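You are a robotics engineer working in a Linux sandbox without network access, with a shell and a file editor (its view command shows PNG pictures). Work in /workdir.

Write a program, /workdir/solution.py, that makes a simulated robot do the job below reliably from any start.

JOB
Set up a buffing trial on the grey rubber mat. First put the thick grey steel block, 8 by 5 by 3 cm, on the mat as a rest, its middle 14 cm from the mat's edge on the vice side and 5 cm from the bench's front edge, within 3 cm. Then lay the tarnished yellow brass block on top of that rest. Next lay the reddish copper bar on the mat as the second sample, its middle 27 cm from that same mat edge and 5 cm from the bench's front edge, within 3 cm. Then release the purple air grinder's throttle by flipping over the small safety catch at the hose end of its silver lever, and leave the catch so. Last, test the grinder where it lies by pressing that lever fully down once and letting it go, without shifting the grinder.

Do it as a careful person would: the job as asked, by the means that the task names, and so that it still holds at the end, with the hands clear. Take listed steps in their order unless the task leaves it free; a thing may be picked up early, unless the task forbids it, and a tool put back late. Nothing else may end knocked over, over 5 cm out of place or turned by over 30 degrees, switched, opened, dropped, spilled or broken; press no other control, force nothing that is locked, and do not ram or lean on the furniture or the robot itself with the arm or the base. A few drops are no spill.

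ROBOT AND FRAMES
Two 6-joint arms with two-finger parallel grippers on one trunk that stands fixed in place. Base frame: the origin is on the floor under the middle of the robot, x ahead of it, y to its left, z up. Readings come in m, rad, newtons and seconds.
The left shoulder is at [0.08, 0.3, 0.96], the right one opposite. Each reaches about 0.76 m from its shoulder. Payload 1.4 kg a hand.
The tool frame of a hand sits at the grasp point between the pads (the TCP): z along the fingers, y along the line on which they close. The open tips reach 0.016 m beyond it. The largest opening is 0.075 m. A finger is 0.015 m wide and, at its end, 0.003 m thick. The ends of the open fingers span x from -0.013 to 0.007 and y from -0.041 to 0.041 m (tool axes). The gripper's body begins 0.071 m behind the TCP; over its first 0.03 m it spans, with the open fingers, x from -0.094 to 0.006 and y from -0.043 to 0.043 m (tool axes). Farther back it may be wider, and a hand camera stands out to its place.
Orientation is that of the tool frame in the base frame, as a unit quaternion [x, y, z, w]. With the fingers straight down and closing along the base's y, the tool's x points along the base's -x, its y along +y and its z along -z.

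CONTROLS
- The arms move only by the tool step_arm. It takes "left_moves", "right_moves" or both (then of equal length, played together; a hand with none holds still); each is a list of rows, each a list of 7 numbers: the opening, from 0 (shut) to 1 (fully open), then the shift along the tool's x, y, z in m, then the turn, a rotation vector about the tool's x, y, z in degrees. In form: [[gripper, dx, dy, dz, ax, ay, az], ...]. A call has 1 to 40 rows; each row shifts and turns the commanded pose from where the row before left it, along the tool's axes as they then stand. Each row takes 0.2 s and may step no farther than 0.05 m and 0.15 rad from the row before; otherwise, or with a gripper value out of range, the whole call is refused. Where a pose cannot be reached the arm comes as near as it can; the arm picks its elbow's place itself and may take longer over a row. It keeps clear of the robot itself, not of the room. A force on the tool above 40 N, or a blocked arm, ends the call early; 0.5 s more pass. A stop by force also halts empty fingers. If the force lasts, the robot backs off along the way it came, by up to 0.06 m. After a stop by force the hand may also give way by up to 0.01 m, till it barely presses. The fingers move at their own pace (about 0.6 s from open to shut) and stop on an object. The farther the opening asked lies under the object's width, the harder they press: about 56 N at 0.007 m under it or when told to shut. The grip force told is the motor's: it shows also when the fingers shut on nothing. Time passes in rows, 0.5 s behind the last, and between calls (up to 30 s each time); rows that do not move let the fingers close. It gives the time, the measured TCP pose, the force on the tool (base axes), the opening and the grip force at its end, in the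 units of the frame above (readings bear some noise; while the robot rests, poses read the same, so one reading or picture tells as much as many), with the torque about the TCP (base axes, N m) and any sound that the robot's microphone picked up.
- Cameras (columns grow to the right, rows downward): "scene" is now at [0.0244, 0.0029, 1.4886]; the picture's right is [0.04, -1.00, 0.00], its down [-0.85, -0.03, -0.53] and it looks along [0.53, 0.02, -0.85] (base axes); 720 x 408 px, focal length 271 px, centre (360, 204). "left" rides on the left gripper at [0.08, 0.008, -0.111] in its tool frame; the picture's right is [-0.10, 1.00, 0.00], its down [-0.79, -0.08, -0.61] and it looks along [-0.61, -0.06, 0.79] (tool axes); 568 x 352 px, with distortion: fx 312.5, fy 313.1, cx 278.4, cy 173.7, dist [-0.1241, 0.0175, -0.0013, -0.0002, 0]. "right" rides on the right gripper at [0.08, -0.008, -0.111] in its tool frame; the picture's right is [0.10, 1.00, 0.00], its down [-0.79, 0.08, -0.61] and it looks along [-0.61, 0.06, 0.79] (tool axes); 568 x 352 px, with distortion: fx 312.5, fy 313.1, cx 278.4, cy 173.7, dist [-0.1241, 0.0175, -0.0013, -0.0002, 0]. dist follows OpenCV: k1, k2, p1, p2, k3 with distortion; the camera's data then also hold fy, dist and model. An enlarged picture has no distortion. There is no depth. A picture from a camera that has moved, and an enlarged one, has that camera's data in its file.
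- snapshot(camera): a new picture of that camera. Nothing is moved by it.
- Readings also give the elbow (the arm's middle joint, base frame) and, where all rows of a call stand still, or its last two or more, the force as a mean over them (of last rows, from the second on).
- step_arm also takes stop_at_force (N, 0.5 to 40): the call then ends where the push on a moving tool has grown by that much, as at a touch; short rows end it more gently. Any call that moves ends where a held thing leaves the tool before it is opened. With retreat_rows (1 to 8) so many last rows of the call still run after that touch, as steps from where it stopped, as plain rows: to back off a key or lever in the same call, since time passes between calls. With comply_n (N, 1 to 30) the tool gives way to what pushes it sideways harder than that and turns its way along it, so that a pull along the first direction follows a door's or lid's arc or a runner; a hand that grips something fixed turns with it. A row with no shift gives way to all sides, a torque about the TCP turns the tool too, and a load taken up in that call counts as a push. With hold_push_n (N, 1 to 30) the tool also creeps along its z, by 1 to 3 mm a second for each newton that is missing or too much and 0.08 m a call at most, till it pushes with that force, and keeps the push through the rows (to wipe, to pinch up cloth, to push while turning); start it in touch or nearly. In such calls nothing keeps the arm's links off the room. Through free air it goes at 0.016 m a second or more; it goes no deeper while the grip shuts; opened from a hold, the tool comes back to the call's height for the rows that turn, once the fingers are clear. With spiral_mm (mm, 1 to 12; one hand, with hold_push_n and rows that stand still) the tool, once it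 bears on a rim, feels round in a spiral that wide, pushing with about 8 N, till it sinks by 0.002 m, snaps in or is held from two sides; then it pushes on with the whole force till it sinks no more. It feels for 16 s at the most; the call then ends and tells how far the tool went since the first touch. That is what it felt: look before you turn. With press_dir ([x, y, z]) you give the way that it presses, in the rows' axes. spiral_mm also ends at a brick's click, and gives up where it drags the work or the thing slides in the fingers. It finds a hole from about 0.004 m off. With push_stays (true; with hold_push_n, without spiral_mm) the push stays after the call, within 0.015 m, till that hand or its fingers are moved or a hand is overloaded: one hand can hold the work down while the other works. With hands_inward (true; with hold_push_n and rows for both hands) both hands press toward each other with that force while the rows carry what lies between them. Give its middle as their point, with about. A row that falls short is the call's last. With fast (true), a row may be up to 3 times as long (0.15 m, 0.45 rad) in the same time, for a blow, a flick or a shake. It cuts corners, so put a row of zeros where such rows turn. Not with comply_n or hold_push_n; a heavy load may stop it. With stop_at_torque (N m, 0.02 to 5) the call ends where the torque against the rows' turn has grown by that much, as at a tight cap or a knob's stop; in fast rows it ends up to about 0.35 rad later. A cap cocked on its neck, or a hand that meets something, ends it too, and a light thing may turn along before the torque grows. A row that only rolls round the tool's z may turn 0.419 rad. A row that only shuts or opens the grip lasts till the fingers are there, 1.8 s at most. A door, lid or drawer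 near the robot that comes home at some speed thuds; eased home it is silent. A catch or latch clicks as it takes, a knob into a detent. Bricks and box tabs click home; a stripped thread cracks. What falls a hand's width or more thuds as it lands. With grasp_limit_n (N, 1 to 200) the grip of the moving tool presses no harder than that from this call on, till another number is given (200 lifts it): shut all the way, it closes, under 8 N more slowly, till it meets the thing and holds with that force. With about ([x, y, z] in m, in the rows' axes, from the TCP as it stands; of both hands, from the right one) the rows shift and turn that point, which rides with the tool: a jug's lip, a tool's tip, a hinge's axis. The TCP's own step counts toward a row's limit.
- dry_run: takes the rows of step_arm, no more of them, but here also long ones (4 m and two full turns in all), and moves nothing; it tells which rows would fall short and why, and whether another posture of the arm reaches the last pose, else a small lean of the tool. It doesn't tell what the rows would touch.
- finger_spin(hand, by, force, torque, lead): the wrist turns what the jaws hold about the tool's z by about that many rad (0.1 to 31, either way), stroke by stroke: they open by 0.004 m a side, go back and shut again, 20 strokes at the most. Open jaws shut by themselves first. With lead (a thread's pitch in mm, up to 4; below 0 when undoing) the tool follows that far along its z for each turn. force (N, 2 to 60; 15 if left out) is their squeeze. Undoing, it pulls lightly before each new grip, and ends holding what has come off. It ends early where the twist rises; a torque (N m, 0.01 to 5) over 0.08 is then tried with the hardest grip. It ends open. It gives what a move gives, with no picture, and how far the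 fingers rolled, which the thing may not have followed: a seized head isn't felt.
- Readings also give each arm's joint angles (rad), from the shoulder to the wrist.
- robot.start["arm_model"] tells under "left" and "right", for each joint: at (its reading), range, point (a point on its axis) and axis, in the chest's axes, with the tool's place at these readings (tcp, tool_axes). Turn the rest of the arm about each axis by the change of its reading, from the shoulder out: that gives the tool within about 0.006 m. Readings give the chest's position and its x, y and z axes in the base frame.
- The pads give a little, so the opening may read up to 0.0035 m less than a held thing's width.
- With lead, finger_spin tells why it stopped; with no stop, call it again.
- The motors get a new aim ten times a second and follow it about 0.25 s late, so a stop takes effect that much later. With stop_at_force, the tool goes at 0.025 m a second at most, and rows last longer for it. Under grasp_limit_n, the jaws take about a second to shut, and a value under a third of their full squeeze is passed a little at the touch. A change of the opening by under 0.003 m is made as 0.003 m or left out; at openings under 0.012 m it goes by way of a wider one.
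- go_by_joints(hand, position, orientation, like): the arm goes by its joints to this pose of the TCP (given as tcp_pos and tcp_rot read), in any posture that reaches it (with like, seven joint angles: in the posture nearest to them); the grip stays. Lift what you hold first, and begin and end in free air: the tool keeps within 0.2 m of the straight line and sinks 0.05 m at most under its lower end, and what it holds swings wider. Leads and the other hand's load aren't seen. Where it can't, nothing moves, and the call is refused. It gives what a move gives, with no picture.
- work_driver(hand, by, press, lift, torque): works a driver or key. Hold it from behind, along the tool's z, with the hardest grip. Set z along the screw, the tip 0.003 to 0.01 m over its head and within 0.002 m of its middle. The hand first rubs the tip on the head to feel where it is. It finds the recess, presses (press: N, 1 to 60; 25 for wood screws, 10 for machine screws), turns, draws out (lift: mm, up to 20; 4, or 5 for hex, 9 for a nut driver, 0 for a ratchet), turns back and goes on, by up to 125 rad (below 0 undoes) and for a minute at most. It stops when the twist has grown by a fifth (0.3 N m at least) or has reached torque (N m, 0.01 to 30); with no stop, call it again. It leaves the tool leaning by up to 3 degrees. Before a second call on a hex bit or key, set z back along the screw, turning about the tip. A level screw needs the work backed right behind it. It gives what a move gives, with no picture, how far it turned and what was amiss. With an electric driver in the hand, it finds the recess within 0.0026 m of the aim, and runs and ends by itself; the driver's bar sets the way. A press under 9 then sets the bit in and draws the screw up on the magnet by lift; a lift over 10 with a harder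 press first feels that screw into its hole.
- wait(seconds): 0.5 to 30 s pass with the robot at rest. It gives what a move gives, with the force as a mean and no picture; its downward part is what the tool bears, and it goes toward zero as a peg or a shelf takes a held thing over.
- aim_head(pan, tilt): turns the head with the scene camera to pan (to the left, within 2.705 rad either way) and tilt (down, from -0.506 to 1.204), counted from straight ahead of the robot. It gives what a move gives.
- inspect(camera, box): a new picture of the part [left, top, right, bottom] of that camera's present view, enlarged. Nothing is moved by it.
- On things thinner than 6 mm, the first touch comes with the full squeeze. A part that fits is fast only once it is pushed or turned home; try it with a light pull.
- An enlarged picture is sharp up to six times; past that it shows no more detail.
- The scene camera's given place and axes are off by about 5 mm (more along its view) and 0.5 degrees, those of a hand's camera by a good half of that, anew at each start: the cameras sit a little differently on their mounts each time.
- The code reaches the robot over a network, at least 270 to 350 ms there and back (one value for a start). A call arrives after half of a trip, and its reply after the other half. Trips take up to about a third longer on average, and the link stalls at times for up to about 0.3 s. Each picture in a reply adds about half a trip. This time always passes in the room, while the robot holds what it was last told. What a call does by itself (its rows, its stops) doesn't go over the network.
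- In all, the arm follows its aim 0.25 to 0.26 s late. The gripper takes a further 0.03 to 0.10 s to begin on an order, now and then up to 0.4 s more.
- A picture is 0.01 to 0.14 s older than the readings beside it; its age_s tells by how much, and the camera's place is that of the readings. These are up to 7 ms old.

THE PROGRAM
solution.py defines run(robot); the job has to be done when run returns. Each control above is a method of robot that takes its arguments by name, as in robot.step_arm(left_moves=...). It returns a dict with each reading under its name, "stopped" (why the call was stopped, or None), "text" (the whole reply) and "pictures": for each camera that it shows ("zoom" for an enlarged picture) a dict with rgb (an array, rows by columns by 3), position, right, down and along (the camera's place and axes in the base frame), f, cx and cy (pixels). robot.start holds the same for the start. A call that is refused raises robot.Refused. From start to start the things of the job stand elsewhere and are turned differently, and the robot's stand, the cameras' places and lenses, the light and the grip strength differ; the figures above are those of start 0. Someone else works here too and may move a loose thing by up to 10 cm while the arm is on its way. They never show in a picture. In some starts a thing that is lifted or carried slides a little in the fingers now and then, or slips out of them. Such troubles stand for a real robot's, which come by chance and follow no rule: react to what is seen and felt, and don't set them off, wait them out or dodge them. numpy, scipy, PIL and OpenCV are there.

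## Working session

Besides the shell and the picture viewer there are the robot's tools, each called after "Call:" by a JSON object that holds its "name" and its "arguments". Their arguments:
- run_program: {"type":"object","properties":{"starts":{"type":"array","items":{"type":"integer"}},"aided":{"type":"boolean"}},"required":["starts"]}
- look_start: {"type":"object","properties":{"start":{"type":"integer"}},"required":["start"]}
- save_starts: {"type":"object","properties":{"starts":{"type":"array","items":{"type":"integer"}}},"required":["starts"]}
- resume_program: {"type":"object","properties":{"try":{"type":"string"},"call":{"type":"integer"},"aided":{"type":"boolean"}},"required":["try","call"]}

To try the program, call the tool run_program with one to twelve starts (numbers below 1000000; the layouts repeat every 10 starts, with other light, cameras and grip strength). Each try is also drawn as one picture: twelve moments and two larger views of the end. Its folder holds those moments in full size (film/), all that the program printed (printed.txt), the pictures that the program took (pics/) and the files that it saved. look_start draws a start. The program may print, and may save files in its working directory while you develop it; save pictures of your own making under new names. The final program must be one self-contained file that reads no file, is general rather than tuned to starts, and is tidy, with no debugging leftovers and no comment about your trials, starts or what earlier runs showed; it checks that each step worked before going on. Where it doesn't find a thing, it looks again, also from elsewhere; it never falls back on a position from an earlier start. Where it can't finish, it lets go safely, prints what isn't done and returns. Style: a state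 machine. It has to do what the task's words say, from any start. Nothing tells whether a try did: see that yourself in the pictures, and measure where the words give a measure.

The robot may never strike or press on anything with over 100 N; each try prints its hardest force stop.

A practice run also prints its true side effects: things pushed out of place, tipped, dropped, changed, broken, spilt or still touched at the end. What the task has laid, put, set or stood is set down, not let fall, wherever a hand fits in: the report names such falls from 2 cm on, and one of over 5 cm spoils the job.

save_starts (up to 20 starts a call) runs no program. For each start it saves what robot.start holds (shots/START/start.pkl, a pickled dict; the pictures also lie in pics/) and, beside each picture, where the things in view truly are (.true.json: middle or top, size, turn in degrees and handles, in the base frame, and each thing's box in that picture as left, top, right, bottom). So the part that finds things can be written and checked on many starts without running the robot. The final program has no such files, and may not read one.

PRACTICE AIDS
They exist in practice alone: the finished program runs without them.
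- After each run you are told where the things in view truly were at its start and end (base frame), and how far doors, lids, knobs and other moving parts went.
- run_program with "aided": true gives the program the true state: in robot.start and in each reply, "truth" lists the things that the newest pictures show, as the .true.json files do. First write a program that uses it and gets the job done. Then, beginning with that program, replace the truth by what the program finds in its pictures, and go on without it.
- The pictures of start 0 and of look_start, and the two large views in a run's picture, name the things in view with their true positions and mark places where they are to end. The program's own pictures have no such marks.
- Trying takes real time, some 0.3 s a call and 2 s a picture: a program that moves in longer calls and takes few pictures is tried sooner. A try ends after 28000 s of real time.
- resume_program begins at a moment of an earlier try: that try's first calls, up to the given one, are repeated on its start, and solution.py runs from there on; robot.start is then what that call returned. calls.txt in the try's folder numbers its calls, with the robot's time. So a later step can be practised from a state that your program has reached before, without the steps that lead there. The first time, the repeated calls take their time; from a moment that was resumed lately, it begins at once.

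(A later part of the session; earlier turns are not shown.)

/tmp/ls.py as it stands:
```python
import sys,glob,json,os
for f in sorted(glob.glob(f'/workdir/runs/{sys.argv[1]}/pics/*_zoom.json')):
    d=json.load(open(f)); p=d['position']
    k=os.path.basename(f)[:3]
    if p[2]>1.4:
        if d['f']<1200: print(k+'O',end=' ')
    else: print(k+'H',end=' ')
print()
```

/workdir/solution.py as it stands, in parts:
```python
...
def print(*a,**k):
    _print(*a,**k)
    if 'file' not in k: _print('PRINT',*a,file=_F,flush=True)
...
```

```bash
cd /workdir && cat src/f_bench.py
```

```text
# ---------------------------------------------------------------- the bench and the head camera

GOALS = {"steel": (0.05, -0.14), "copper": (0.05, -0.27)}


@dataclass
class Bench:
    """What has been seen, all in the head camera's reckoning."""
    mat: Pose
    edge: Pose
    vice: Pose
    can: list
    grey: np.ndarray
    overview: View
    grinder: Pose = None
    lean: float = None
    pieces: dict = field(default_factory=dict)

    def level(self, points, margin=0.0):
        """The height of what lies flat under these points: bench, mat or the vice's plate."""
        on_mat, on_plate = self.mat.to_local(points), self.vice.to_local(points)
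        return np.select([(on_mat[..., 0] > -margin) & (on_mat[..., 1] < margin),
                          (on_plate[..., 0] < 0.185 + margin) & (np.abs(on_plate[..., 1]) < 0.104 + margin)],
                         [MAT_Z, BENCH_Z + 0.005], BENCH_Z)

    def support(self, name, box):
        """The height at which a piece rests here; with one end propped up, at its middle."""
        steel = self.pieces.get("steel")
        if name != "steel" and steel and (np.abs(steel.pose.to_local(box.pose.p)) < steel.size / 2)[:2].all():
            return steel.top
        middle = float(self.level(box.pose.p))
        return (middle + max(middle, self.level(box.corners(), -0.003).max())) / 2

    def goal(self, name):
        if name == "brass":
            return self.pieces["steel"].pose.p
        return self.edge.to_world((*GOALS[name], 0))

    def miss(self, name):
        return np.linalg.norm((self.pieces[name].pose.p - self.goal(name))[:2])

    def in_place(self, name):
        if name not in self.pieces or (name == "brass" and "steel" not in self.pieces):
            return False
        level = self.pieces["steel"].top if name == "brass" else MAT_Z
        return abs(self.pieces[name].bottom - level) < 0.005 and self.miss(name) < (0.014 if name == "brass" else 0.02)

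    def stacked(self, name):
        return name in self.pieces and self.pieces[name].bottom > MAT_Z + 0.01

    def missing(self):
        pieces = [name for name in SIZES if name not in self.pieces]
        return pieces if self.grinder and self.lean is not None else pieces + ["grinder"]

    def things(self, without=()):
        boxes = [box for name, box in self.pieces.items() if name not in without]
        if self.grinder and "grinder" not in without:
            boxes += grinder_boxes(self.grinder)
        return boxes + self.can + ([] if "vice" in without else vice_boxes(self.vice))

    def slab(self):
        return span_box(self.edge, (0, 1), (-1.2, 1.2), (-0.2, MAT_Z - BENCH_Z))

    def clutter(self):
        """The back of the bench, where other work stands."""
        return span_box(self.edge, (0.24, 1), (-1.2, 1.2), (0, 0.3))

    def in_sight(self, points, eye, without):
        sights = np.linspace(points, eye, 60)[1:]
        return np.all([box.distance(sights).min(axis=0) > 0 for box in self.things(without)], axis=0)

    def grinder_support(self, view):
        """How firmly the picture shows the grinder at its known place, and which share of it is in view."""
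        eye = self.grinder.to_local(view.pose.p)
        lines = np.concatenate([grinder_outline(eye)[0], lever_outline(eye)[0]])
        lines, weights = split(self.grinder.to_world(lines), np.ones(len(lines)), 0.015)
        clear = self.in_sight(lines.mean(axis=1), view.pose.p, ("grinder",))
        if not clear.any():
            return 0.0, 0.0
        firm, seen = edge_support(view, lines[clear], weights[clear])
        return firm, seen * clear.mean()

    def landmarks(self, eye, without=()):
        """The edges that a camera at eye should see, and their weights."""
        plate = tuple(part[:2] for part in vice_outline(None))
        groups = [("mat", self.mat, mat_outline), ("vice", self.vice, lambda _: split(*plate))]
        if self.grinder:
            groups += [("grinder", self.grinder, outline) for outline in (grinder_outline, lever_outline)]
        for name, box in self.pieces.items():
            groups.append((name, box.pose, Box(flat_pose(0, 0, 0, 0), box.size).edges))
        all_lines, all_weights = [], []
        for name, pose, outline in groups:
            if name not in without:
                lines, weights = outline(pose.to_local(eye))
                lines = pose.to_world(lines)
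                clear = self.in_sight(lines.mean(axis=1), eye, (name, *without))
                all_lines += list(lines[clear])
                all_weights += list(weights[clear])
        return np.array(all_lines).reshape(-1, 2, 3), np.array(all_weights)

    def grey_in(self, view):
        """The mat's grey in another camera, from how its colours differ from the head camera's."""
        points = level_grid(self.edge, np.arange(0.01, 0.24, 0.008), np.arange(-0.34, 0.2, 0.008))
        here, there = view.project(points), self.overview.project(points)
        both = view.shows(here) & self.overview.shows(there)
        if both.sum() < 30:
            return self.grey
        cast = sample(view.tones, here[both]) - sample(self.overview.tones, there[both])
        return self.grey + np.clip(np.median(cast, axis=0)[1:], -0.12, 0.12)

    def settled(self, view, name, box):
        """The box slid along its line of sight until it rests on what is under it."""
        for _ in range(2):
            ray = box.pose.p - view.pose.p
            box = Box(box.pose.moved(ray * (self.support(name, box) - box.bottom) / ray[2]), box.size)
        return box

    def candidates(self, view, name, size, centre, radius, grey):
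        """Places where the piece may lie in this picture, the likeliest first, with their fit."""
        poses = top_candidates(view, name, size, BENCH_Z + 0.004, centre, radius, grey, 7)
        if name != "steel" and "steel" in self.pieces:
            steel = self.pieces["steel"]
            poses += top_candidates(view, name, size, steel.top, steel.pose.p, 0.04, grey, 2)
        found = []
        for pose in poses:
            box, fit = fit_piece(view, name, self.settled(view, name, Box(pose, size)), grey)
            free = gap_between(box, self.things((name, "steel"))) > -0.009
            if free and 0.008 < self.edge.to_local(box.pose.p)[0] < 0.36:
                found.append((box, fit))
        return sorted(found, key=lambda entry: -entry[1])

    def note_missing(self, view, centre):
        """Takes the missing pieces from a hand's picture, if they show clearly near the centre."""
        grey = self.grey_in(view)
        for name in sorted(SIZES.keys() - self.pieces.keys()):
            found = [(box, fit) for size in resting_sizes(name)
                     for box, fit in self.candidates(view, name, size, centre, 0.15, grey)
                     if fit > 0.78 and np.linalg.norm(box.pose.p - centre) < 0.16]
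            if found:
                self.pieces[name] = max(found, key=lambda entry: entry[1])[0]


class Head:
    """Surveys the bench with the head camera."""

    PANS = (0.0, -0.25, 0.25, -0.6, 0.6)

    def __init__(self, robot):
        self.robot = robot
        self.pans = itertools.cycle(self.PANS)
        self.height = 0.0  # how far the camera truly sits above its given place
        self.wide = None

    def view(self, picture):
        view = View(picture)
        view.pose = view.pose.moved(self.height * UP)
        return view

    def zoom(self, points):
        pixels, shape = self.wide.project(points), self.wide.shape
        half = shape / 2 * np.clip((np.ptp(pixels, axis=0) / shape).max(), 1 / 4, 1)
        middle = np.clip((pixels.min(axis=0) + pixels.max(axis=0)) / 2, half, shape - half)
        box = [int(side) for side in (*(middle - half), *(middle + half))]
        return self.view(self.robot.inspect(camera="scene", box=box)["pictures"]["zoom"])

    def overview(self, corner):
        return self.zoom(corner.to_world([(-0.03, -0.37, 0), (-0.03, 0.4, 0), (0.32, 0, 0)]))

    def read_bench(self):
        """The bench as it shows from here; None unless the mat and the vice are in view."""
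        self.wide = self.view(self.robot.snapshot(camera="scene")["pictures"]["scene"])
        mat = find_mat_corner(self.wide)
        if not mat:
            return None
        view = self.overview(mat)
        mat, firm, _ = fit_flat(view, mat, mat_outline, (7, 3, 2))
        edge = find_bench_frame(view, mat)
        if firm < 0.6 or not edge:
            return None
        patch = level_grid(mat, np.arange(0.02, 0.25, 0.01), np.arange(-0.3, -0.02, 0.01))
        grey = np.median(sample(view.tones, view.project(patch)), axis=(0, 1))[1:]
        vice = find_vice(view, edge, grey)
        if not vice:
            return None
        close = self.zoom(vice.to_world([(-0.06, 0.06, 0.15), (0, -0.11, 0), (0.19, 0, 0.12)]))
        vice = fit_flat(close, vice, vice_outline, (8, 4, 2), (0.005, 0.005, 1e-5, 0.015))[0]
        return Bench(mat, edge, vice, find_can(view, edge), grey, view)

    def find_bench(self):
        """Turns the head on from where it last was, until it sees the bench. That is read a second
        time once the grinder has shown the camera's true height, which sets the scale of all things."""
        for pan in itertools.islice(self.pans, len(self.PANS)):
            self.robot.aim_head(pan=pan, tilt=0.85)
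            bench = self.read_bench()
            if bench:
                close = self.find_grinder(bench, bench.overview)
                if bench.grinder:
                    self.height += height_error(close, bench.grinder)
                    bench = self.read_bench()
            if bench:
                return bench
        raise Setback("the mat and the vice were not found")

    def confirm(self, bench, name, box):
        """A close look at where a piece is thought to be."""
        view = self.zoom(box.corners())
        for other, cover in bench.pieces.items():
            if other != name and cover.top > box.top + 0.005:
                view.hide(cover.corners())
        box, _ = fit_piece(view, name, box, bench.grey, (12, 6, 3))
        return fit_piece(view, name, bench.settled(view, name, box), bench.grey, (4, 3, 2))

    def find_piece(self, bench, name):
        """The piece's likeliest place; a poorer fit will do at or near the one last known,
        and a better one is needed among the clutter at the back."""
        known = bench.pieces.get(name)

        def rated(box):
            box, fit = self.confirm(bench, name, box)
            moved = np.linalg.norm(box.pose.p - known.pose.p) if known else 1.0
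            doubt = np.interp(bench.edge.to_local(box.pose.p)[0], (0.24, 0.32), (0.0, 0.16))
            return fit + np.interp(moved, (0.012, 0.02, 0.11, 0.16), (0.22, 0.12, 0.12, 0.0)) - doubt, box

        areas = [(size, bench.edge.to_world((0.14, -0.03, 0)), 0.38) for size in resting_sizes(name)]
        best = rated(known) if known else (0.0, None)
        if best[0] < 1.02:
            for size, centre, radius in ([(known.size, known.pose.p, 0.11)] if known else []) + areas:
                for box, fit in bench.candidates(bench.overview, name, size, centre, radius, bench.grey)[:3]:
                    if fit > 0.4 and best[0] < 1.02:
                        best = max(best, rated(box), key=lambda entry: entry[0])
                if best[0] > 0.78:
                    break
        return best[1] if best[0] > 0.68 else None

    def find_grinder(self, bench, view):
        """Takes and gives a close look at the grinder and its catch, where this picture shows them roughly."""
        grey = bench.grey_in(view)
        former, bench.grinder, rough = bench.grinder, None, find_sleeve(view, bench.edge, grey)
        if rough and view is not bench.overview:
            rough, _ = fit_grinder(view, rough, grey)
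        if rough:
            view = self.zoom(rough.to_world([(-0.2, 0, 0), (0.1, 0, 0)]))
            bench.grinder, lean = fit_grinder(view, rough, bench.grey, former)
            bench.lean = bench.lean if lean is None else lean
        return view

    def survey(self, bench):
        """Looks for the loose things anew; those not seen are struck off. The steel is hard to see
        under another piece, but cannot have moved as long as that has not."""
        bench.overview = self.overview(bench.mat)
        self.find_grinder(bench, bench.overview)
        settled = set()
        for name in filter(bench.stacked, ("brass", "copper")):
            box, fit = self.confirm(bench, name, bench.pieces[name])
            if fit > 0.6 and np.linalg.norm(box.pose.p - bench.pieces[name].pose.p) < 0.016:
                settled |= {name, "steel"}
            bench.pieces[name] = box
        for name in [name for name in SIZES if name not in settled]:
            box = self.find_piece(bench, name)
            bench.pieces.pop(name, None)
            if box:
                bench.pieces[name] = box
```

```bash
cd /workdir && cat src/*.py > solution.py && python -m py_compile solution.py && rm -rf __pycache__ && awk 'length>120' solution.py | wc -l && grep -c -E "truth|pickle|log.txt" solution.py; cp solution.py dev/final_v3.py; rm -rf /tmp/src_bak10; cp -r src /tmp/src_bak10
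```

```text
0
0
```

Call:
{"name": "run_program", "arguments": {"starts": [140,141,142,143,144,145,146,147,148,149], "aided": false}}

```text
start 140: the program ran to its end; ended at 392 s after 175 calls; force stops 0; side effects: none; picture: runs/064_start140/film.png
truly, at the start (base frame, m): rough steel block middle [0.453, 0.228, 0.895], turned -55.0 degrees; rubber bench mat top [0.475, -0.16, 0.888], turned -90.0 degrees; tarnished brass block middle [0.605, 0.217, 0.89], turned 121.0 degrees; tarnished copper bar middle [0.508, 0.307, 0.888], turned 0.0 degrees; throttle lever middle [0.551, 0.001, 0.942], turned to -0.0 degrees (shut 0.0, open 10.0); vice handle middle [0.274, 0.438, 0.933], turned to -39.4 degrees (shut 0.0, open 360.0); vice jaw middle [0.368, 0.438, 0.955], slid to -0.0004 (shut -0.036, open 0.07); vice tommy bar middle [0.271, 0.48, 0.882], slid to -0.0 (shut 0.0, open 0.132); air hose coupler middle [0.53, -0.097, 0.908], turned -12.0 degrees; fine buffing disc middle [0.585, 0.157, 0.909], turned -12.0 degrees; grinder spindle middle [0.581, 0.136, 0.909], turned to 0.0 degrees (shut 0.0, open 360.0); coupler locking sleeve middle [0.534, -0.076, 0.908], slid to -0.0 (shut 0.0, open 0.005); rubber bench mat middle [0.631, -0.244, 0.884], turned -91.0 degrees; lamp power switch middle [0.379, 0.0, 0.767], turned to 14.0 degrees (shut -14.0, open 14.0); air die grinder middle [0.552, 0.007, 0.912], turned -12.0 degrees; stainless rag can middle [0.7, 0.34, 0.971], turned -90.0 degrees
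truly, at the end (base frame, m): rough steel block middle [0.445, -0.026, 0.903], turned -76.0 degrees; rubber bench mat top [0.475, -0.16, 0.888], turned -90.0 degrees; tarnished brass block middle [0.445, -0.028, 0.928], turned 105.0 degrees; tarnished copper bar middle [0.447, -0.158, 0.896], turned -60.0 degrees; throttle safety catch middle [0.546, -0.024, 0.944], turned to 64.5 degrees (shut 0.0, open 65.0); throttle lever middle [0.552, 0.001, 0.943], turned to -0.0 degrees (shut 0.0, open 10.0); vice handle middle [0.274, 0.438, 0.933], turned to -39.4 degrees (shut 0.0, open 360.0); vice tommy bar middle [0.271, 0.48, 0.882], slid to -0.0 (shut 0.0, open 0.132); aluminium workpiece middle [0.38, 0.435, 1.023], turned -90.0 degrees; vice jaw middle [0.368, 0.438, 0.955], slid to -0.0004 (shut -0.036, open 0.07)
truly, parts that move: throttle lever turns from 0 (shut) to 10 (open) degrees: -0 at the start, -0 to -0 on the way, -0 at the end; vice handle turns from 0 (shut) to 360 (open) degrees: -39.4 at the start, -39.4 to -39.4 on the way, -39.4 at the end; vice jaw slides from -36 (shut) to 70 (open) mm: -0.4 at the start, -0.4 to -0.4 on the way, -0.4 at the end; vice tommy bar slides from 0 (shut) to 132 (open) mm: -0 at the start, -0 to -0 on the way, -0 at the end; grinder spindle turns from 0 (shut) to 360 (open) degrees: 0 at the start, 0 to 12848.1 on the way, 12848.1 at the end; coupler locking sleeve slides from 0 (shut) to 5 (open) mm: -0 at the start, -0 to -0 on the way, -0 at the end; lamp power switch turns from -14 (shut) to 14 (open) degrees: 14 at the start, 14 to 14 on the way, 14 at the end; throttle safety catch turns from 0 (shut) to 65 (open) degrees: -0 at the start, -0 to 64.5 on the way, 64.5 at the end
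reach: the copper is no longer where it was
All done.

start 141: the program ran to its end; ended at 535 s after 231 calls; force stops 0; side effects: none; picture: runs/064_start141/film.png
truly, at the start (base frame, m): rough steel block middle [0.488, 0.159, 0.895], turned -40.0 degrees; rubber bench mat top [0.525, -0.21, 0.888], turned -90.0 degrees; tarnished brass block middle [0.622, 0.182, 0.89], turned 45.0 degrees; tarnished copper bar middle [0.588, 0.26, 0.888], turned 0.0 degrees; throttle lever middle [0.601, -0.049, 0.942], turned to -0.0 degrees (shut 0.0, open 10.0); vice jaw middle [0.418, 0.388, 0.955], slid to -0.0004 (shut -0.036, open 0.07); vice handle middle [0.324, 0.388, 0.933], turned to -39.4 degrees (shut 0.0, open 360.0); air hose coupler middle [0.58, -0.147, 0.908], turned -12.0 degrees; coupler locking sleeve middle [0.584, -0.126, 0.908], slid to -0.0 (shut 0.0, open 0.005); fine buffing disc middle [0.635, 0.107, 0.909], turned -12.0 degrees; grinder spindle middle [0.631, 0.086, 0.909], turned to 0.0 degrees (shut 0.0, open 360.0); lamp power switch middle [0.429, -0.05, 0.767], turned to 14.0 degrees (shut -14.0, open 14.0); rubber bench mat middle [0.681, -0.294, 0.884], turned -91.0 degrees; air die grinder middle [0.602, -0.043, 0.912], turned -12.0 degrees; steel bushing middle [0.725, 0.088, 0.888], turned -90.0 degrees; stainless rag can middle [0.75, 0.29, 0.971], turned -90.0 degrees
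truly, at the end (base frame, m): rough steel block middle [0.501, -0.076, 0.903], turned -75.0 degrees; rubber bench mat top [0.525, -0.21, 0.888], turned -90.0 degrees; tarnished brass block middle [0.499, -0.07, 0.928], turned -74.0 degrees; tarnished copper bar middle [0.496, -0.212, 0.896], turned 59.0 degrees; throttle safety catch middle [0.599, -0.075, 0.944], turned to 64.5 degrees (shut 0.0, open 65.0); throttle lever middle [0.604, -0.05, 0.943], turned to -0.0 degrees (shut 0.0, open 10.0); vice handle middle [0.324, 0.388, 0.933], turned to -39.4 degrees (shut 0.0, open 360.0); vice tommy bar middle [0.321, 0.43, 0.882], slid to -0.0 (shut 0.0, open 0.132); aluminium workpiece middle [0.43, 0.385, 1.023], turned -90.0 degrees; vice jaw middle [0.418, 0.388, 0.955], slid to -0.0004 (shut -0.036, open 0.07)
truly, parts that move: throttle lever turns from 0 (shut) to 10 (open) degrees: -0 at the start, -0 to -0 on the way, -0 at the end; vice jaw slides from -36 (shut) to 70 (open) mm: -0.4 at the start, -0.4 to -0.4 on the way, -0.4 at the end; vice handle turns from 0 (shut) to 360 (open) degrees: -39.4 at the start, -39.4 to -39.4 on the way, -39.4 at the end; coupler locking sleeve slides from 0 (shut) to 5 (open) mm: -0 at the start, -0 to -0 on the way, -0 at the end; grinder spindle turns from 0 (shut) to 360 (open) degrees: 0 at the start, 0 to 14570 on the way, 14570 at the end; lamp power switch turns from -14 (shut) to 14 (open) degrees: 14 at the start, 14 to 14 on the way, 14 at the end; vice tommy bar slides from 0 (shut) to 132 (open) mm: -0 at the start, -0 to -0 on the way, -0 at the end; throttle safety catch turns from 0 (shut) to 65 (open) degrees: -0 at the start, -0 to 64.5 on the way, 64.5 at the end
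reach: the copper is no longer where it was
All done.

start 142: the program ran to its end; ended at 365 s after 165 calls; force stops 0; side effects: none; picture: runs/064_start142/film.png
truly, at the start (base frame, m): rough steel block middle [0.511, 0.207, 0.895], turned -173.0 degrees; rubber bench mat top [0.525, -0.16, 0.888], turned -90.0 degrees; tarnished brass block middle [0.606, 0.208, 0.89], turned -180.0 degrees; tarnished copper bar middle [0.568, 0.281, 0.888], turned 0.0 degrees; throttle lever middle [0.601, 0.001, 0.942], turned to -0.0 degrees (shut 0.0, open 10.0); vice jaw middle [0.418, 0.438, 0.955], slid to -0.0004 (shut -0.036, open 0.07); vice handle middle [0.324, 0.438, 0.933], turned to -39.4 degrees (shut 0.0, open 360.0); air hose coupler middle [0.58, -0.097, 0.908], turned -12.0 degrees; fine buffing disc middle [0.635, 0.157, 0.909], turned -12.0 degrees; grinder spindle middle [0.631, 0.136, 0.909], turned to 0.0 degrees (shut 0.0, open 360.0); rubber bench mat middle [0.681, -0.244, 0.884], turned -91.0 degrees; coupler locking sleeve middle [0.584, -0.076, 0.908], slid to -0.0 (shut 0.0, open 0.005); lamp power switch middle [0.429, 0.0, 0.767], turned to 14.0 degrees (shut -14.0, open 14.0); air die grinder middle [0.602, 0.007, 0.912], turned -12.0 degrees; stainless rag can middle [0.75, 0.34, 0.971], turned -90.0 degrees; steel bushing middle [0.725, 0.138, 0.888], turned -90.0 degrees
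truly, at the end (base frame, m): rough steel block middle [0.5, -0.027, 0.903], turned 105.0 degrees; rubber bench mat top [0.525, -0.16, 0.888], turned -90.0 degrees; tarnished brass block middle [0.501, -0.028, 0.928], turned 104.0 degrees; tarnished copper bar middle [0.488, -0.151, 0.896], turned -60.0 degrees; throttle safety catch middle [0.597, -0.024, 0.944], turned to 65.0 degrees (shut 0.0, open 65.0); throttle lever middle [0.602, 0.001, 0.943], turned to -0.0 degrees (shut 0.0, open 10.0); vice handle middle [0.324, 0.438, 0.933], turned to -39.4 degrees (shut 0.0, open 360.0); vice tommy bar middle [0.321, 0.48, 0.882], slid to -0.0 (shut 0.0, open 0.132); aluminium workpiece middle [0.43, 0.435, 1.023], turned -90.0 degrees; vice jaw middle [0.418, 0.438, 0.955], slid to -0.0004 (shut -0.036, open 0.07)
truly, parts that move: throttle lever turns from 0 (shut) to 10 (open) degrees: -0 at the start, -0 to -0 on the way, -0 at the end; vice jaw slides from -36 (shut) to 70 (open) mm: -0.4 at the start, -0.4 to -0.4 on the way, -0.4 at the end; vice handle turns from 0 (shut) to 360 (open) degrees: -39.4 at the start, -39.4 to -39.4 on the way, -39.4 at the end; grinder spindle turns from 0 (shut) to 360 (open) degrees: 0 at the start, 0 to 12465 on the way, 12465 at the end; coupler locking sleeve slides from 0 (shut) to 5 (open) mm: -0 at the start, -0 to -0 on the way, -0 at the end; lamp power switch turns from -14 (shut) to 14 (open) degrees: 14 at the start, 14 to 14 on the way, 14 at the end; vice tommy bar slides from 0 (shut) to 132 (open) mm: -0 at the start, -0 to -0 on the way, -0 at the end; throttle safety catch turns from 0 (shut) to 65 (open) degrees: -0 at the start, -0 to 65 on the way, 65 at the end
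All done.

start 143: the program ran to its end; ended at 498 s after 222 calls; force stops 0; side effects: none; picture: runs/064_start143/film.png
truly, at the start (base frame, m): rough steel block middle [0.491, 0.155, 0.895], turned 34.0 degrees; rubber bench mat top [0.525, -0.21, 0.888], turned -90.0 degrees; tarnished brass block middle [0.618, 0.163, 0.89], turned 36.0 degrees; tarnished copper bar middle [0.529, 0.266, 0.888], turned 0.0 degrees; throttle lever middle [0.601, -0.049, 0.942], turned to -0.0 degrees (shut 0.0, open 10.0); vice jaw middle [0.418, 0.388, 0.955], slid to -0.0004 (shut -0.036, open 0.07); vice handle middle [0.324, 0.388, 0.933], turned to -39.4 degrees (shut 0.0, open 360.0); vice tommy bar middle [0.321, 0.43, 0.882], slid to -0.0 (shut 0.0, open 0.132); air hose coupler middle [0.58, -0.147, 0.908], turned -12.0 degrees; coupler locking sleeve middle [0.584, -0.126, 0.908], slid to -0.0 (shut 0.0, open 0.005); fine buffing disc middle [0.635, 0.107, 0.909], turned -12.0 degrees; grinder spindle middle [0.631, 0.086, 0.909], turned to 0.0 degrees (shut 0.0, open 360.0); lamp power switch middle [0.429, -0.05, 0.767], turned to 14.0 degrees (shut -14.0, open 14.0); rubber bench mat middle [0.681, -0.294, 0.884], turned -91.0 degrees; air die grinder middle [0.602, -0.043, 0.912], turned -12.0 degrees; steel bushing middle [0.725, 0.088, 0.888], turned -90.0 degrees
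truly, at the end (base frame, m): rough steel block middle [0.497, -0.075, 0.903], turned -83.0 degrees; rubber bench mat top [0.525, -0.21, 0.888], turned -90.0 degrees; tarnished brass block middle [0.501, -0.076, 0.928], turned 74.0 degrees; tarnished copper bar middle [0.499, -0.202, 0.896], turned 67.0 degrees; throttle safety catch middle [0.598, -0.075, 0.944], turned to 64.7 degrees (shut 0.0, open 65.0); throttle lever middle [0.603, -0.05, 0.943], turned to -0.0 degrees (shut 0.0, open 10.0); vice handle middle [0.324, 0.388, 0.933], turned to -39.4 degrees (shut 0.0, open 360.0); vice tommy bar middle [0.321, 0.43, 0.882], slid to -0.0 (shut 0.0, open 0.132); aluminium workpiece middle [0.43, 0.385, 1.023], turned -90.0 degrees; vice jaw middle [0.418, 0.388, 0.955], slid to -0.0004 (shut -0.036, open 0.07)
truly, parts that move: throttle lever turns from 0 (shut) to 10 (open) degrees: -0 at the start, -0 to -0 on the way, -0 at the end; vice jaw slides from -36 (shut) to 70 (open) mm: -0.4 at the start, -0.4 to -0.4 on the way, -0.4 at the end; vice handle turns from 0 (shut) to 360 (open) degrees: -39.4 at the start, -39.4 to -39.4 on the way, -39.4 at the end; vice tommy bar slides from 0 (shut) to 132 (open) mm: -0 at the start, -0 to -0 on the way, -0 at the end; coupler locking sleeve slides from 0 (shut) to 5 (open) mm: -0 at the start, -0 to -0 on the way, -0 at the end; grinder spindle turns from 0 (shut) to 360 (open) degrees: 0 at the start, -0.1 to 14857.5 on the way, 14857.5 at the end; lamp power switch turns from -14 (shut) to 14 (open) degrees: 14 at the start, 14 to 14 on the way, 14 at the end; throttle safety catch turns from 0 (shut) to 65 (open) degrees: -0 at the start, -0 to 64.7 on the way, 64.7 at the end
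All done.

start 144: the program ran to its end; ended at 425 s after 192 calls; force stops 0; side effects: none; picture: runs/064_start144/film.png
truly, at the start (base frame, m): rough steel block middle [0.424, 0.205, 0.895], turned 96.0 degrees; rubber bench mat top [0.475, -0.16, 0.888], turned -90.0 degrees; tarnished brass block middle [0.519, 0.216, 0.89], turned -33.0 degrees; tarnished copper bar middle [0.544, 0.318, 0.888], turned 0.0 degrees; throttle lever middle [0.551, 0.001, 0.942], turned to -0.0 degrees (shut 0.0, open 10.0); vice handle middle [0.274, 0.438, 0.933], turned to -39.4 degrees (shut 0.0, open 360.0); vice jaw middle [0.368, 0.438, 0.955], slid to -0.0004 (shut -0.036, open 0.07); vice tommy bar middle [0.271, 0.48, 0.882], slid to -0.0 (shut 0.0, open 0.132); air hose coupler middle [0.53, -0.097, 0.908], turned -12.0 degrees; fine buffing disc middle [0.585, 0.157, 0.909], turned -12.0 degrees; coupler locking sleeve middle [0.534, -0.076, 0.908], slid to -0.0 (shut 0.0, open 0.005); grinder spindle middle [0.581, 0.136, 0.909], turned to 0.0 degrees (shut 0.0, open 360.0); rubber bench mat middle [0.631, -0.244, 0.884], turned -91.0 degrees; lamp power switch middle [0.379, 0.0, 0.767], turned to 14.0 degrees (shut -14.0, open 14.0); air die grinder middle [0.552, 0.007, 0.912], turned -12.0 degrees; stainless rag can middle [0.7, 0.34, 0.971], turned -90.0 degrees
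truly, at the end (base frame, m): rough steel block middle [0.448, -0.025, 0.903], turned -74.0 degrees; rubber bench mat top [0.475, -0.16, 0.888], turned -90.0 degrees; tarnished brass block middle [0.449, -0.028, 0.928], turned -75.0 degrees; tarnished copper bar middle [0.454, -0.157, 0.896], turned -67.0 degrees; throttle safety catch middle [0.549, -0.025, 0.944], turned to 64.9 degrees (shut 0.0, open 65.0); throttle lever middle [0.555, 0.0, 0.942], turned to -0.0 degrees (shut 0.0, open 10.0); vice handle middle [0.274, 0.438, 0.933], turned to -39.4 degrees (shut 0.0, open 360.0); vice tommy bar middle [0.271, 0.48, 0.882], slid to -0.0 (shut 0.0, open 0.132); aluminium workpiece middle [0.38, 0.435, 1.023], turned -90.0 degrees; vice jaw middle [0.368, 0.438, 0.955], slid to -0.0004 (shut -0.036, open 0.07)
truly, parts that move: throttle lever turns from 0 (shut) to 10 (open) degrees: -0 at the start, -0 to -0 on the way, -0 at the end; vice handle turns from 0 (shut) to 360 (open) degrees: -39.4 at the start, -39.4 to -39.4 on the way, -39.4 at the end; vice jaw slides from -36 (shut) to 70 (open) mm: -0.4 at the start, -0.4 to -0.4 on the way, -0.4 at the end; vice tommy bar slides from 0 (shut) to 132 (open) mm: -0 at the start, -0 to -0 on the way, -0 at the end; coupler locking sleeve slides from 0 (shut) to 5 (open) mm: -0 at the start, -0 to -0 on the way, -0 at the end; grinder spindle turns from 0 (shut) to 360 (open) degrees: 0 at the start, -0.1 to 15482.9 on the way, 15482.9 at the end; lamp power switch turns from -14 (shut) to 14 (open) degrees: 14 at the start, 14 to 14 on the way, 14 at the end; throttle safety catch turns from 0 (shut) to 65 (open) degrees: -0 at the start, -0 to 64.9 on the way, 64.9 at the end
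grip: the copper is not in the hand
All done.

start 145: the program ran to its end; ended at 561 s after 252 calls; force stops 0; side effects: none; picture: runs/064_start145/film.png
truly, at the start (base frame, m): rough steel block middle [0.54, 0.121, 0.895], turned -142.0 degrees; rubber bench mat top [0.575, -0.26, 0.888], turned -90.0 degrees; tarnished brass block middle [0.645, 0.107, 0.89], turned -25.0 degrees; tarnished copper bar middle [0.578, 0.218, 0.888], turned 0.0 degrees; throttle safety catch middle [0.643, -0.137, 0.948], turned to -0.0 degrees (shut 0.0, open 65.0); throttle lever middle [0.651, -0.099, 0.942], turned to -0.0 degrees (shut 0.0, open 10.0); vice handle middle [0.374, 0.338, 0.933], turned to -39.4 degrees (shut 0.0, open 360.0); vice tommy bar middle [0.371, 0.38, 0.882], slid to -0.0 (shut 0.0, open 0.132); lamp power switch middle [0.479, -0.1, 0.767], turned to 14.0 degrees (shut -14.0, open 14.0); air hose coupler middle [0.63, -0.197, 0.908], turned -12.0 degrees; coupler locking sleeve middle [0.634, -0.176, 0.908], slid to -0.0 (shut 0.0, open 0.005); vice jaw middle [0.468, 0.338, 0.955], slid to -0.0004 (shut -0.036, open 0.07); aluminium workpiece middle [0.48, 0.335, 1.023], turned -90.0 degrees; rubber bench mat middle [0.731, -0.344, 0.884], turned -91.0 degrees; air die grinder middle [0.652, -0.093, 0.912], turned -12.0 degrees; grinder spindle middle [0.681, 0.036, 0.909], turned to 0.0 degrees (shut 0.0, open 360.0)
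truly, at the end (base frame, m): rough steel block middle [0.549, -0.124, 0.903], turned -106.0 degrees; rubber bench mat top [0.575, -0.26, 0.888], turned -90.0 degrees; tarnished brass block middle [0.551, -0.127, 0.928], turned 67.0 degrees; tarnished copper bar middle [0.547, -0.255, 0.896], turned 60.0 degrees; throttle safety catch middle [0.648, -0.125, 0.944], turned to 64.3 degrees (shut 0.0, open 65.0); throttle lever middle [0.653, -0.1, 0.943], turned to -0.0 degrees (shut 0.0, open 10.0); vice handle middle [0.374, 0.338, 0.933], turned to -39.4 degrees (shut 0.0, open 360.0); vice tommy bar middle [0.371, 0.38, 0.882], slid to -0.0 (shut 0.0, open 0.132); aluminium workpiece middle [0.48, 0.335, 1.023], turned -90.0 degrees; vice jaw middle [0.468, 0.338, 0.955], slid to -0.0004 (shut -0.036, open 0.07)
truly, parts that move: throttle safety catch turns from 0 (shut) to 65 (open) degrees: -0 at the start, -0 to 64.6 on the way, 64.3 at the end; throttle lever turns from 0 (shut) to 10 (open) degrees: -0 at the start, -0 to -0 on the way, -0 at the end; vice handle turns from 0 (shut) to 360 (open) degrees: -39.4 at the start, -39.4 to -39.4 on the way, -39.4 at the end; vice tommy bar slides from 0 (shut) to 132 (open) mm: -0 at the start, -0 to -0 on the way, -0 at the end; lamp power switch turns from -14 (shut) to 14 (open) degrees: 14 at the start, 14 to 14 on the way, 14 at the end; coupler locking sleeve slides from 0 (shut) to 5 (open) mm: -0 at the start, -0 to -0 on the way, -0 at the end; vice jaw slides from -36 (shut) to 70 (open) mm: -0.4 at the start, -0.4 to -0.4 on the way, -0.4 at the end; grinder spindle turns from 0 (shut) to 360 (open) degrees: 0 at the start, 0 to 10965.4 on the way, 10965.4 at the end
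All done.

start 146: the program ran to its end; ended at 488 s after 220 calls; force stops 0; side effects: none; picture: runs/064_start146/film.png
truly, at the start (base frame, m): rough steel block middle [0.498, 0.153, 0.895], turned -85.0 degrees; rubber bench mat top [0.525, -0.21, 0.888], turned -90.0 degrees; tarnished brass block middle [0.582, 0.153, 0.89], turned -8.0 degrees; tarnished copper bar middle [0.564, 0.261, 0.888], turned 0.0 degrees; throttle lever middle [0.601, -0.049, 0.942], turned to -0.0 degrees (shut 0.0, open 10.0); vice jaw middle [0.418, 0.388, 0.955], slid to -0.0004 (shut -0.036, open 0.07); vice handle middle [0.324, 0.388, 0.933], turned to -39.4 degrees (shut 0.0, open 360.0); air hose coupler middle [0.58, -0.147, 0.908], turned -12.0 degrees; coupler locking sleeve middle [0.584, -0.126, 0.908], slid to -0.0 (shut 0.0, open 0.005); fine buffing disc middle [0.635, 0.107, 0.909], turned -12.0 degrees; lamp power switch middle [0.429, -0.05, 0.767], turned to 14.0 degrees (shut -14.0, open 14.0); grinder spindle middle [0.631, 0.086, 0.909], turned to 0.0 degrees (shut 0.0, open 360.0); rubber bench mat middle [0.681, -0.294, 0.884], turned -91.0 degrees; air die grinder middle [0.602, -0.043, 0.912], turned -12.0 degrees; steel bushing middle [0.725, 0.088, 0.888], turned -90.0 degrees; stainless rag can middle [0.75, 0.29, 0.971], turned -90.0 degrees
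truly, at the end (base frame, m): rough steel block middle [0.505, -0.071, 0.903], turned 83.0 degrees; rubber bench mat top [0.525, -0.21, 0.888], turned -90.0 degrees; tarnished brass block middle [0.503, -0.07, 0.928], turned -82.0 degrees; tarnished copper bar middle [0.505, -0.201, 0.896], turned 60.0 degrees; throttle safety catch middle [0.603, -0.076, 0.944], turned to 64.6 degrees (shut 0.0, open 65.0); throttle lever middle [0.608, -0.051, 0.943], turned to -0.0 degrees (shut 0.0, open 10.0); vice handle middle [0.324, 0.388, 0.933], turned to -39.4 degrees (shut 0.0, open 360.0); vice tommy bar middle [0.321, 0.43, 0.882], slid to -0.0 (shut 0.0, open 0.132); aluminium workpiece middle [0.43, 0.385, 1.023], turned -90.0 degrees; vice jaw middle [0.418, 0.388, 0.955], slid to -0.0004 (shut -0.036, open 0.07)
truly, parts that move: throttle lever turns from 0 (shut) to 10 (open) degrees: -0 at the start, -0 to -0 on the way, -0 at the end; vice jaw slides from -36 (shut) to 70 (open) mm: -0.4 at the start, -0.4 to -0.4 on the way, -0.4 at the end; vice handle turns from 0 (shut) to 360 (open) degrees: -39.4 at the start, -39.4 to -39.4 on the way, -39.4 at the end; coupler locking sleeve slides from 0 (shut) to 5 (open) mm: -0 at the start, -0 to -0 on the way, -0 at the end; lamp power switch turns from -14 (shut) to 14 (open) degrees: 14 at the start, 14 to 14 on the way, 14 at the end; grinder spindle turns from 0 (shut) to 360 (open) degrees: 0 at the start, 0 to 13684.7 on the way, 13684.7 at the end; vice tommy bar slides from 0 (shut) to 132 (open) mm: -0 at the start, -0 to -0 on the way, -0 at the end; throttle safety catch turns from 0 (shut) to 65 (open) degrees: -0 at the start, -0 to 64.6 on the way, 64.6 at the end
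All done.

start 147: the program ran to its end; ended at 364 s after 161 calls; force stops 0; side effects: none; picture: runs/064_start147/film.png
truly, at the start (base frame, m): rough steel block middle [0.452, 0.2, 0.895], turned -15.0 degrees; rubber bench mat top [0.475, -0.16, 0.888], turned -90.0 degrees; tarnished brass block middle [0.562, 0.218, 0.89], turned 98.0 degrees; tarnished copper bar middle [0.486, 0.315, 0.888], turned 0.0 degrees; throttle lever middle [0.551, 0.001, 0.942], turned to -0.0 degrees (shut 0.0, open 10.0); vice handle middle [0.274, 0.438, 0.933], turned to -39.4 degrees (shut 0.0, open 360.0); vice jaw middle [0.368, 0.438, 0.955], slid to -0.0004 (shut -0.036, open 0.07); vice tommy bar middle [0.271, 0.48, 0.882], slid to -0.0 (shut 0.0, open 0.132); air hose coupler middle [0.53, -0.097, 0.908], turned -12.0 degrees; fine buffing disc middle [0.585, 0.157, 0.909], turned -12.0 degrees; grinder spindle middle [0.581, 0.136, 0.909], turned to 0.0 degrees (shut 0.0, open 360.0); coupler locking sleeve middle [0.534, -0.076, 0.908], slid to -0.0 (shut 0.0, open 0.005); rubber bench mat middle [0.631, -0.244, 0.884], turned -91.0 degrees; lamp power switch middle [0.379, 0.0, 0.767], turned to 14.0 degrees (shut -14.0, open 14.0); air die grinder middle [0.552, 0.007, 0.912], turned -12.0 degrees; stainless rag can middle [0.7, 0.34, 0.971], turned -90.0 degrees
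truly, at the end (base frame, m): rough steel block middle [0.449, -0.025, 0.903], turned -83.0 degrees; rubber bench mat top [0.475, -0.16, 0.888], turned -90.0 degrees; tarnished brass block middle [0.448, -0.026, 0.928], turned 98.0 degrees; tarnished copper bar middle [0.447, -0.153, 0.896], turned -68.0 degrees; throttle safety catch middle [0.55, -0.025, 0.944], turned to 64.5 degrees (shut 0.0, open 65.0); throttle lever middle [0.555, 0.0, 0.942], turned to -0.0 degrees (shut 0.0, open 10.0); vice handle middle [0.274, 0.438, 0.933], turned to -39.4 degrees (shut 0.0, open 360.0); vice tommy bar middle [0.271, 0.48, 0.882], slid to -0.0 (shut 0.0, open 0.132); aluminium workpiece middle [0.38, 0.435, 1.023], turned -90.0 degrees; vice jaw middle [0.368, 0.438, 0.955], slid to -0.0004 (shut -0.036, open 0.07)
truly, parts that move: throttle lever turns from 0 (shut) to 10 (open) degrees: -0 at the start, -0 to -0 on the way, -0 at the end; vice handle turns from 0 (shut) to 360 (open) degrees: -39.4 at the start, -39.4 to -39.4 on the way, -39.4 at the end; vice jaw slides from -36 (shut) to 70 (open) mm: -0.4 at the start, -0.4 to -0.4 on the way, -0.4 at the end; vice tommy bar slides from 0 (shut) to 132 (open) mm: -0 at the start, -0 to -0 on the way, -0 at the end; grinder spindle turns from 0 (shut) to 360 (open) degrees: 0 at the start, 0 to 12254.8 on the way, 12254.8 at the end; coupler locking sleeve slides from 0 (shut) to 5 (open) mm: -0 at the start, -0 to -0 on the way, -0 at the end; lamp power switch turns from -14 (shut) to 14 (open) degrees: 14 at the start, 14 to 14 on the way, 14 at the end; throttle safety catch turns from 0 (shut) to 65 (open) degrees: -0 at the start, -0 to 64.6 on the way, 64.5 at the end
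All done.

start 148: the program ran to its end; ended at 395 s after 183 calls; force stops 0; side effects: none; picture: runs/064_start148/film.png
truly, at the start (base frame, m): rough steel block middle [0.49, 0.217, 0.895], turned -100.0 degrees; rubber bench mat top [0.525, -0.16, 0.888], turned -90.0 degrees; tarnished brass block middle [0.587, 0.221, 0.89], turned -116.0 degrees; tarnished copper bar middle [0.618, 0.291, 0.888], turned 0.0 degrees; throttle lever middle [0.601, 0.001, 0.942], turned to -0.0 degrees (shut 0.0, open 10.0); vice jaw middle [0.418, 0.438, 0.955], slid to -0.0004 (shut -0.036, open 0.07); vice handle middle [0.324, 0.438, 0.933], turned to -39.4 degrees (shut 0.0, open 360.0); vice tommy bar middle [0.321, 0.48, 0.882], slid to -0.0 (shut 0.0, open 0.132); aluminium workpiece middle [0.43, 0.435, 1.023], turned -90.0 degrees; air hose coupler middle [0.58, -0.097, 0.908], turned -12.0 degrees; fine buffing disc middle [0.635, 0.157, 0.909], turned -12.0 degrees; grinder spindle middle [0.631, 0.136, 0.909], turned to 0.0 degrees (shut 0.0, open 360.0); rubber bench mat middle [0.681, -0.244, 0.884], turned -91.0 degrees; coupler locking sleeve middle [0.584, -0.076, 0.908], slid to -0.0 (shut 0.0, open 0.005); lamp power switch middle [0.429, 0.0, 0.767], turned to 14.0 degrees (shut -14.0, open 14.0); air die grinder middle [0.602, 0.007, 0.912], turned -12.0 degrees
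truly, at the end (base frame, m): rough steel block middle [0.498, -0.025, 0.903], turned 98.0 degrees; rubber bench mat top [0.525, -0.16, 0.888], turned -90.0 degrees; tarnished brass block middle [0.5, -0.026, 0.928], turned -98.0 degrees; tarnished copper bar middle [0.499, -0.153, 0.896], turned -66.0 degrees; throttle safety catch middle [0.588, -0.022, 0.944], turned to 64.5 degrees (shut 0.0, open 65.0); throttle lever middle [0.596, 0.003, 0.943], turned to -0.0 degrees (shut 0.0, open 10.0); vice handle middle [0.324, 0.438, 0.933], turned to -39.4 degrees (shut 0.0, open 360.0); vice tommy bar middle [0.321, 0.48, 0.882], slid to -0.0 (shut 0.0, open 0.132); aluminium workpiece middle [0.43, 0.435, 1.023], turned -90.0 degrees; vice jaw middle [0.418, 0.438, 0.955], slid to -0.0004 (shut -0.036, open 0.07)
truly, parts that move: throttle lever turns from 0 (shut) to 10 (open) degrees: -0 at the start, -0 to -0 on the way, -0 at the end; vice jaw slides from -36 (shut) to 70 (open) mm: -0.4 at the start, -0.4 to -0.4 on the way, -0.4 at the end; vice handle turns from 0 (shut) to 360 (open) degrees: -39.4 at the start, -39.4 to -39.4 on the way, -39.4 at the end; vice tommy bar slides from 0 (shut) to 132 (open) mm: -0 at the start, -0 to -0 on the way, -0 at the end; grinder spindle turns from 0 (shut) to 360 (open) degrees: 0 at the start, 0 to 12579.8 on the way, 12579.8 at the end; coupler locking sleeve slides from 0 (shut) to 5 (open) mm: -0 at the start, -0 to -0 on the way, -0 at the end; lamp power switch turns from -14 (shut) to 14 (open) degrees: 14 at the start, 14 to 14 on the way, 14 at the end; throttle safety catch turns from 0 (shut) to 65 (open) degrees: -0 at the start, -0 to 64.5 on the way, 64.5 at the end
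reach: the copper is no longer where it was
All done.

start 149: the program ran to its end; ended at 476 s after 205 calls; force stops 0; side effects: none; picture: runs/064_start149/film.png
truly, at the start (base frame, m): rough steel block middle [0.486, 0.148, 0.895], turned 71.0 degrees; rubber bench mat top [0.525, -0.21, 0.888], turned -90.0 degrees; tarnished brass block middle [0.638, 0.162, 0.89], turned -15.0 degrees; tarnished copper bar middle [0.591, 0.27, 0.888], turned 0.0 degrees; throttle lever middle [0.601, -0.049, 0.942], turned to -0.0 degrees (shut 0.0, open 10.0); vice jaw middle [0.418, 0.388, 0.955], slid to -0.0004 (shut -0.036, open 0.07); vice handle middle [0.324, 0.388, 0.933], turned to -39.4 degrees (shut 0.0, open 360.0); vice tommy bar middle [0.321, 0.43, 0.882], slid to -0.0 (shut 0.0, open 0.132); air hose coupler middle [0.58, -0.147, 0.908], turned -12.0 degrees; coupler locking sleeve middle [0.584, -0.126, 0.908], slid to -0.0 (shut 0.0, open 0.005); fine buffing disc middle [0.635, 0.107, 0.909], turned -12.0 degrees; lamp power switch middle [0.429, -0.05, 0.767], turned to 14.0 degrees (shut -14.0, open 14.0); grinder spindle middle [0.631, 0.086, 0.909], turned to 0.0 degrees (shut 0.0, open 360.0); rubber bench mat middle [0.681, -0.294, 0.884], turned -91.0 degrees; air die grinder middle [0.602, -0.043, 0.912], turned -12.0 degrees; steel bushing middle [0.725, 0.088, 0.888], turned -90.0 degrees
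truly, at the end (base frame, m): rough steel block middle [0.5, -0.077, 0.903], turned -82.0 degrees; rubber bench mat top [0.525, -0.21, 0.888], turned -90.0 degrees; tarnished brass block middle [0.5, -0.081, 0.928], turned -74.0 degrees; tarnished copper bar middle [0.498, -0.203, 0.896], turned 67.0 degrees; throttle safety catch middle [0.596, -0.074, 0.944], turned to 64.3 degrees (shut 0.0, open 65.0); throttle lever middle [0.602, -0.049, 0.943], turned to -0.0 degrees (shut 0.0, open 10.0); vice handle middle [0.324, 0.388, 0.933], turned to -39.4 degrees (shut 0.0, open 360.0); vice tommy bar middle [0.321, 0.43, 0.882], slid to -0.0 (shut 0.0, open 0.132); aluminium workpiece middle [0.43, 0.385, 1.023], turned -90.0 degrees; vice jaw middle [0.418, 0.388, 0.955], slid to -0.0004 (shut -0.036, open 0.07)
truly, parts that move: throttle lever turns from 0 (shut) to 10 (open) degrees: -0 at the start, -0 to -0 on the way, -0 at the end; vice jaw slides from -36 (shut) to 70 (open) mm: -0.4 at the start, -0.4 to -0.4 on the way, -0.4 at the end; vice handle turns from 0 (shut) to 360 (open) degrees: -39.4 at the start, -39.4 to -39.4 on the way, -39.4 at the end; vice tommy bar slides from 0 (shut) to 132 (open) mm: -0 at the start, -0 to -0 on the way, -0 at the end; coupler locking sleeve slides from 0 (shut) to 5 (open) mm: -0 at the start, -0 to -0 on the way, -0 at the end; lamp power switch turns from -14 (shut) to 14 (open) degrees: 14 at the start, 14 to 14 on the way, 14 at the end; grinder spindle turns from 0 (shut) to 360 (open) degrees: 0 at the start, 0 to 13944.2 on the way, 13944.2 at the end; throttle safety catch turns from 0 (shut) to 65 (open) degrees: -0 at the start, -0 to 64.5 on the way, 64.3 at the end
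reach: the steel is no longer where it was
All done.
```

```bash
cd /workdir && cmp solution.py runs/064_start140/solution.py && echo "solution.py is the tested file"; python - <<'E'
import numpy as np
off={0:(0,0),4:(0,0),7:(0,0),2:(.05,0),8:(.05,0),1:(.05,-.05),3:(.05,-.05),6:(.05,-.05),9:(.05,-.05),5:(.1,-.1)}
E={140:((.445,-.026),(.445,-.028),(.447,-.158),(.552,.001)),141:((.501,-.076),(.499,-.07),(.496,-.212),(.604,-.05)),
142:((.5,-.027),(.501,-.028),(.488,-.151),(.602,.001)),143:((.497,-.075),(.501,-.076),(.499,-.202),(.603,-.05)),
144:((.448,-.025),(.449,-.028),(.454,-.157),(.555,0)),145:((.549,-.124),(.551,-.127),(.547,-.255),(.653,-.1)),
146:((.505,-.071),(.503,-.07),(.505,-.201),(.608,-.051)),147:((.449,-.025),(.448,-.026),(.447,-.153),(.555,0)),
148:((.498,-.025),(.5,-.026),(.499,-.153),(.596,.003)),149:((.5,-.077),(.5,-.081),(.498,-.203),(.602,-.049))}
for s,(a,b,c,l) in E.items():
    o=np.array(off[s%10]); d=lambda p,q:round(1000*np.linalg.norm(np.array(p)-q))
    print(s,'steel',d(a,o+(.45,-.025)),'brass-on-steel',d(b,np.array(a)),'copper',d(c,o+(.45,-.155)),'grinder shift',d(l,o+(.551,.001)),'mm')
E
python /tmp/ls.py 064_start144 | tail -70 | tr '\n' ' ' | cut -c1-2500
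```

```text
solution.py is the tested file
140 steel 5 brass-on-steel 2 copper 4 grinder shift 1 mm
141 steel 1 brass-on-steel 6 copper 8 grinder shift 3 mm
142 steel 2 brass-on-steel 1 copper 13 grinder shift 1 mm
143 steel 3 brass-on-steel 4 copper 3 grinder shift 2 mm
144 steel 2 brass-on-steel 3 copper 4 grinder shift 4 mm
145 steel 1 brass-on-steel 4 copper 3 grinder shift 2 mm
146 steel 6 brass-on-steel 2 copper 6 grinder shift 7 mm
147 steel 1 brass-on-steel 1 copper 4 grinder shift 4 mm
148 steel 2 brass-on-steel 2 copper 2 grinder shift 5 mm
149 steel 2 brass-on-steel 4 copper 3 grinder shift 1 mm
006H 013H 016O 020O 022O 041H 046H 061H 071O 081H 086H 098H 107O 115H 119H 130O 139H 143H 155H 163O 170H 176H 180H 185H 188H 191H 202O 210H 216H 225O  
```

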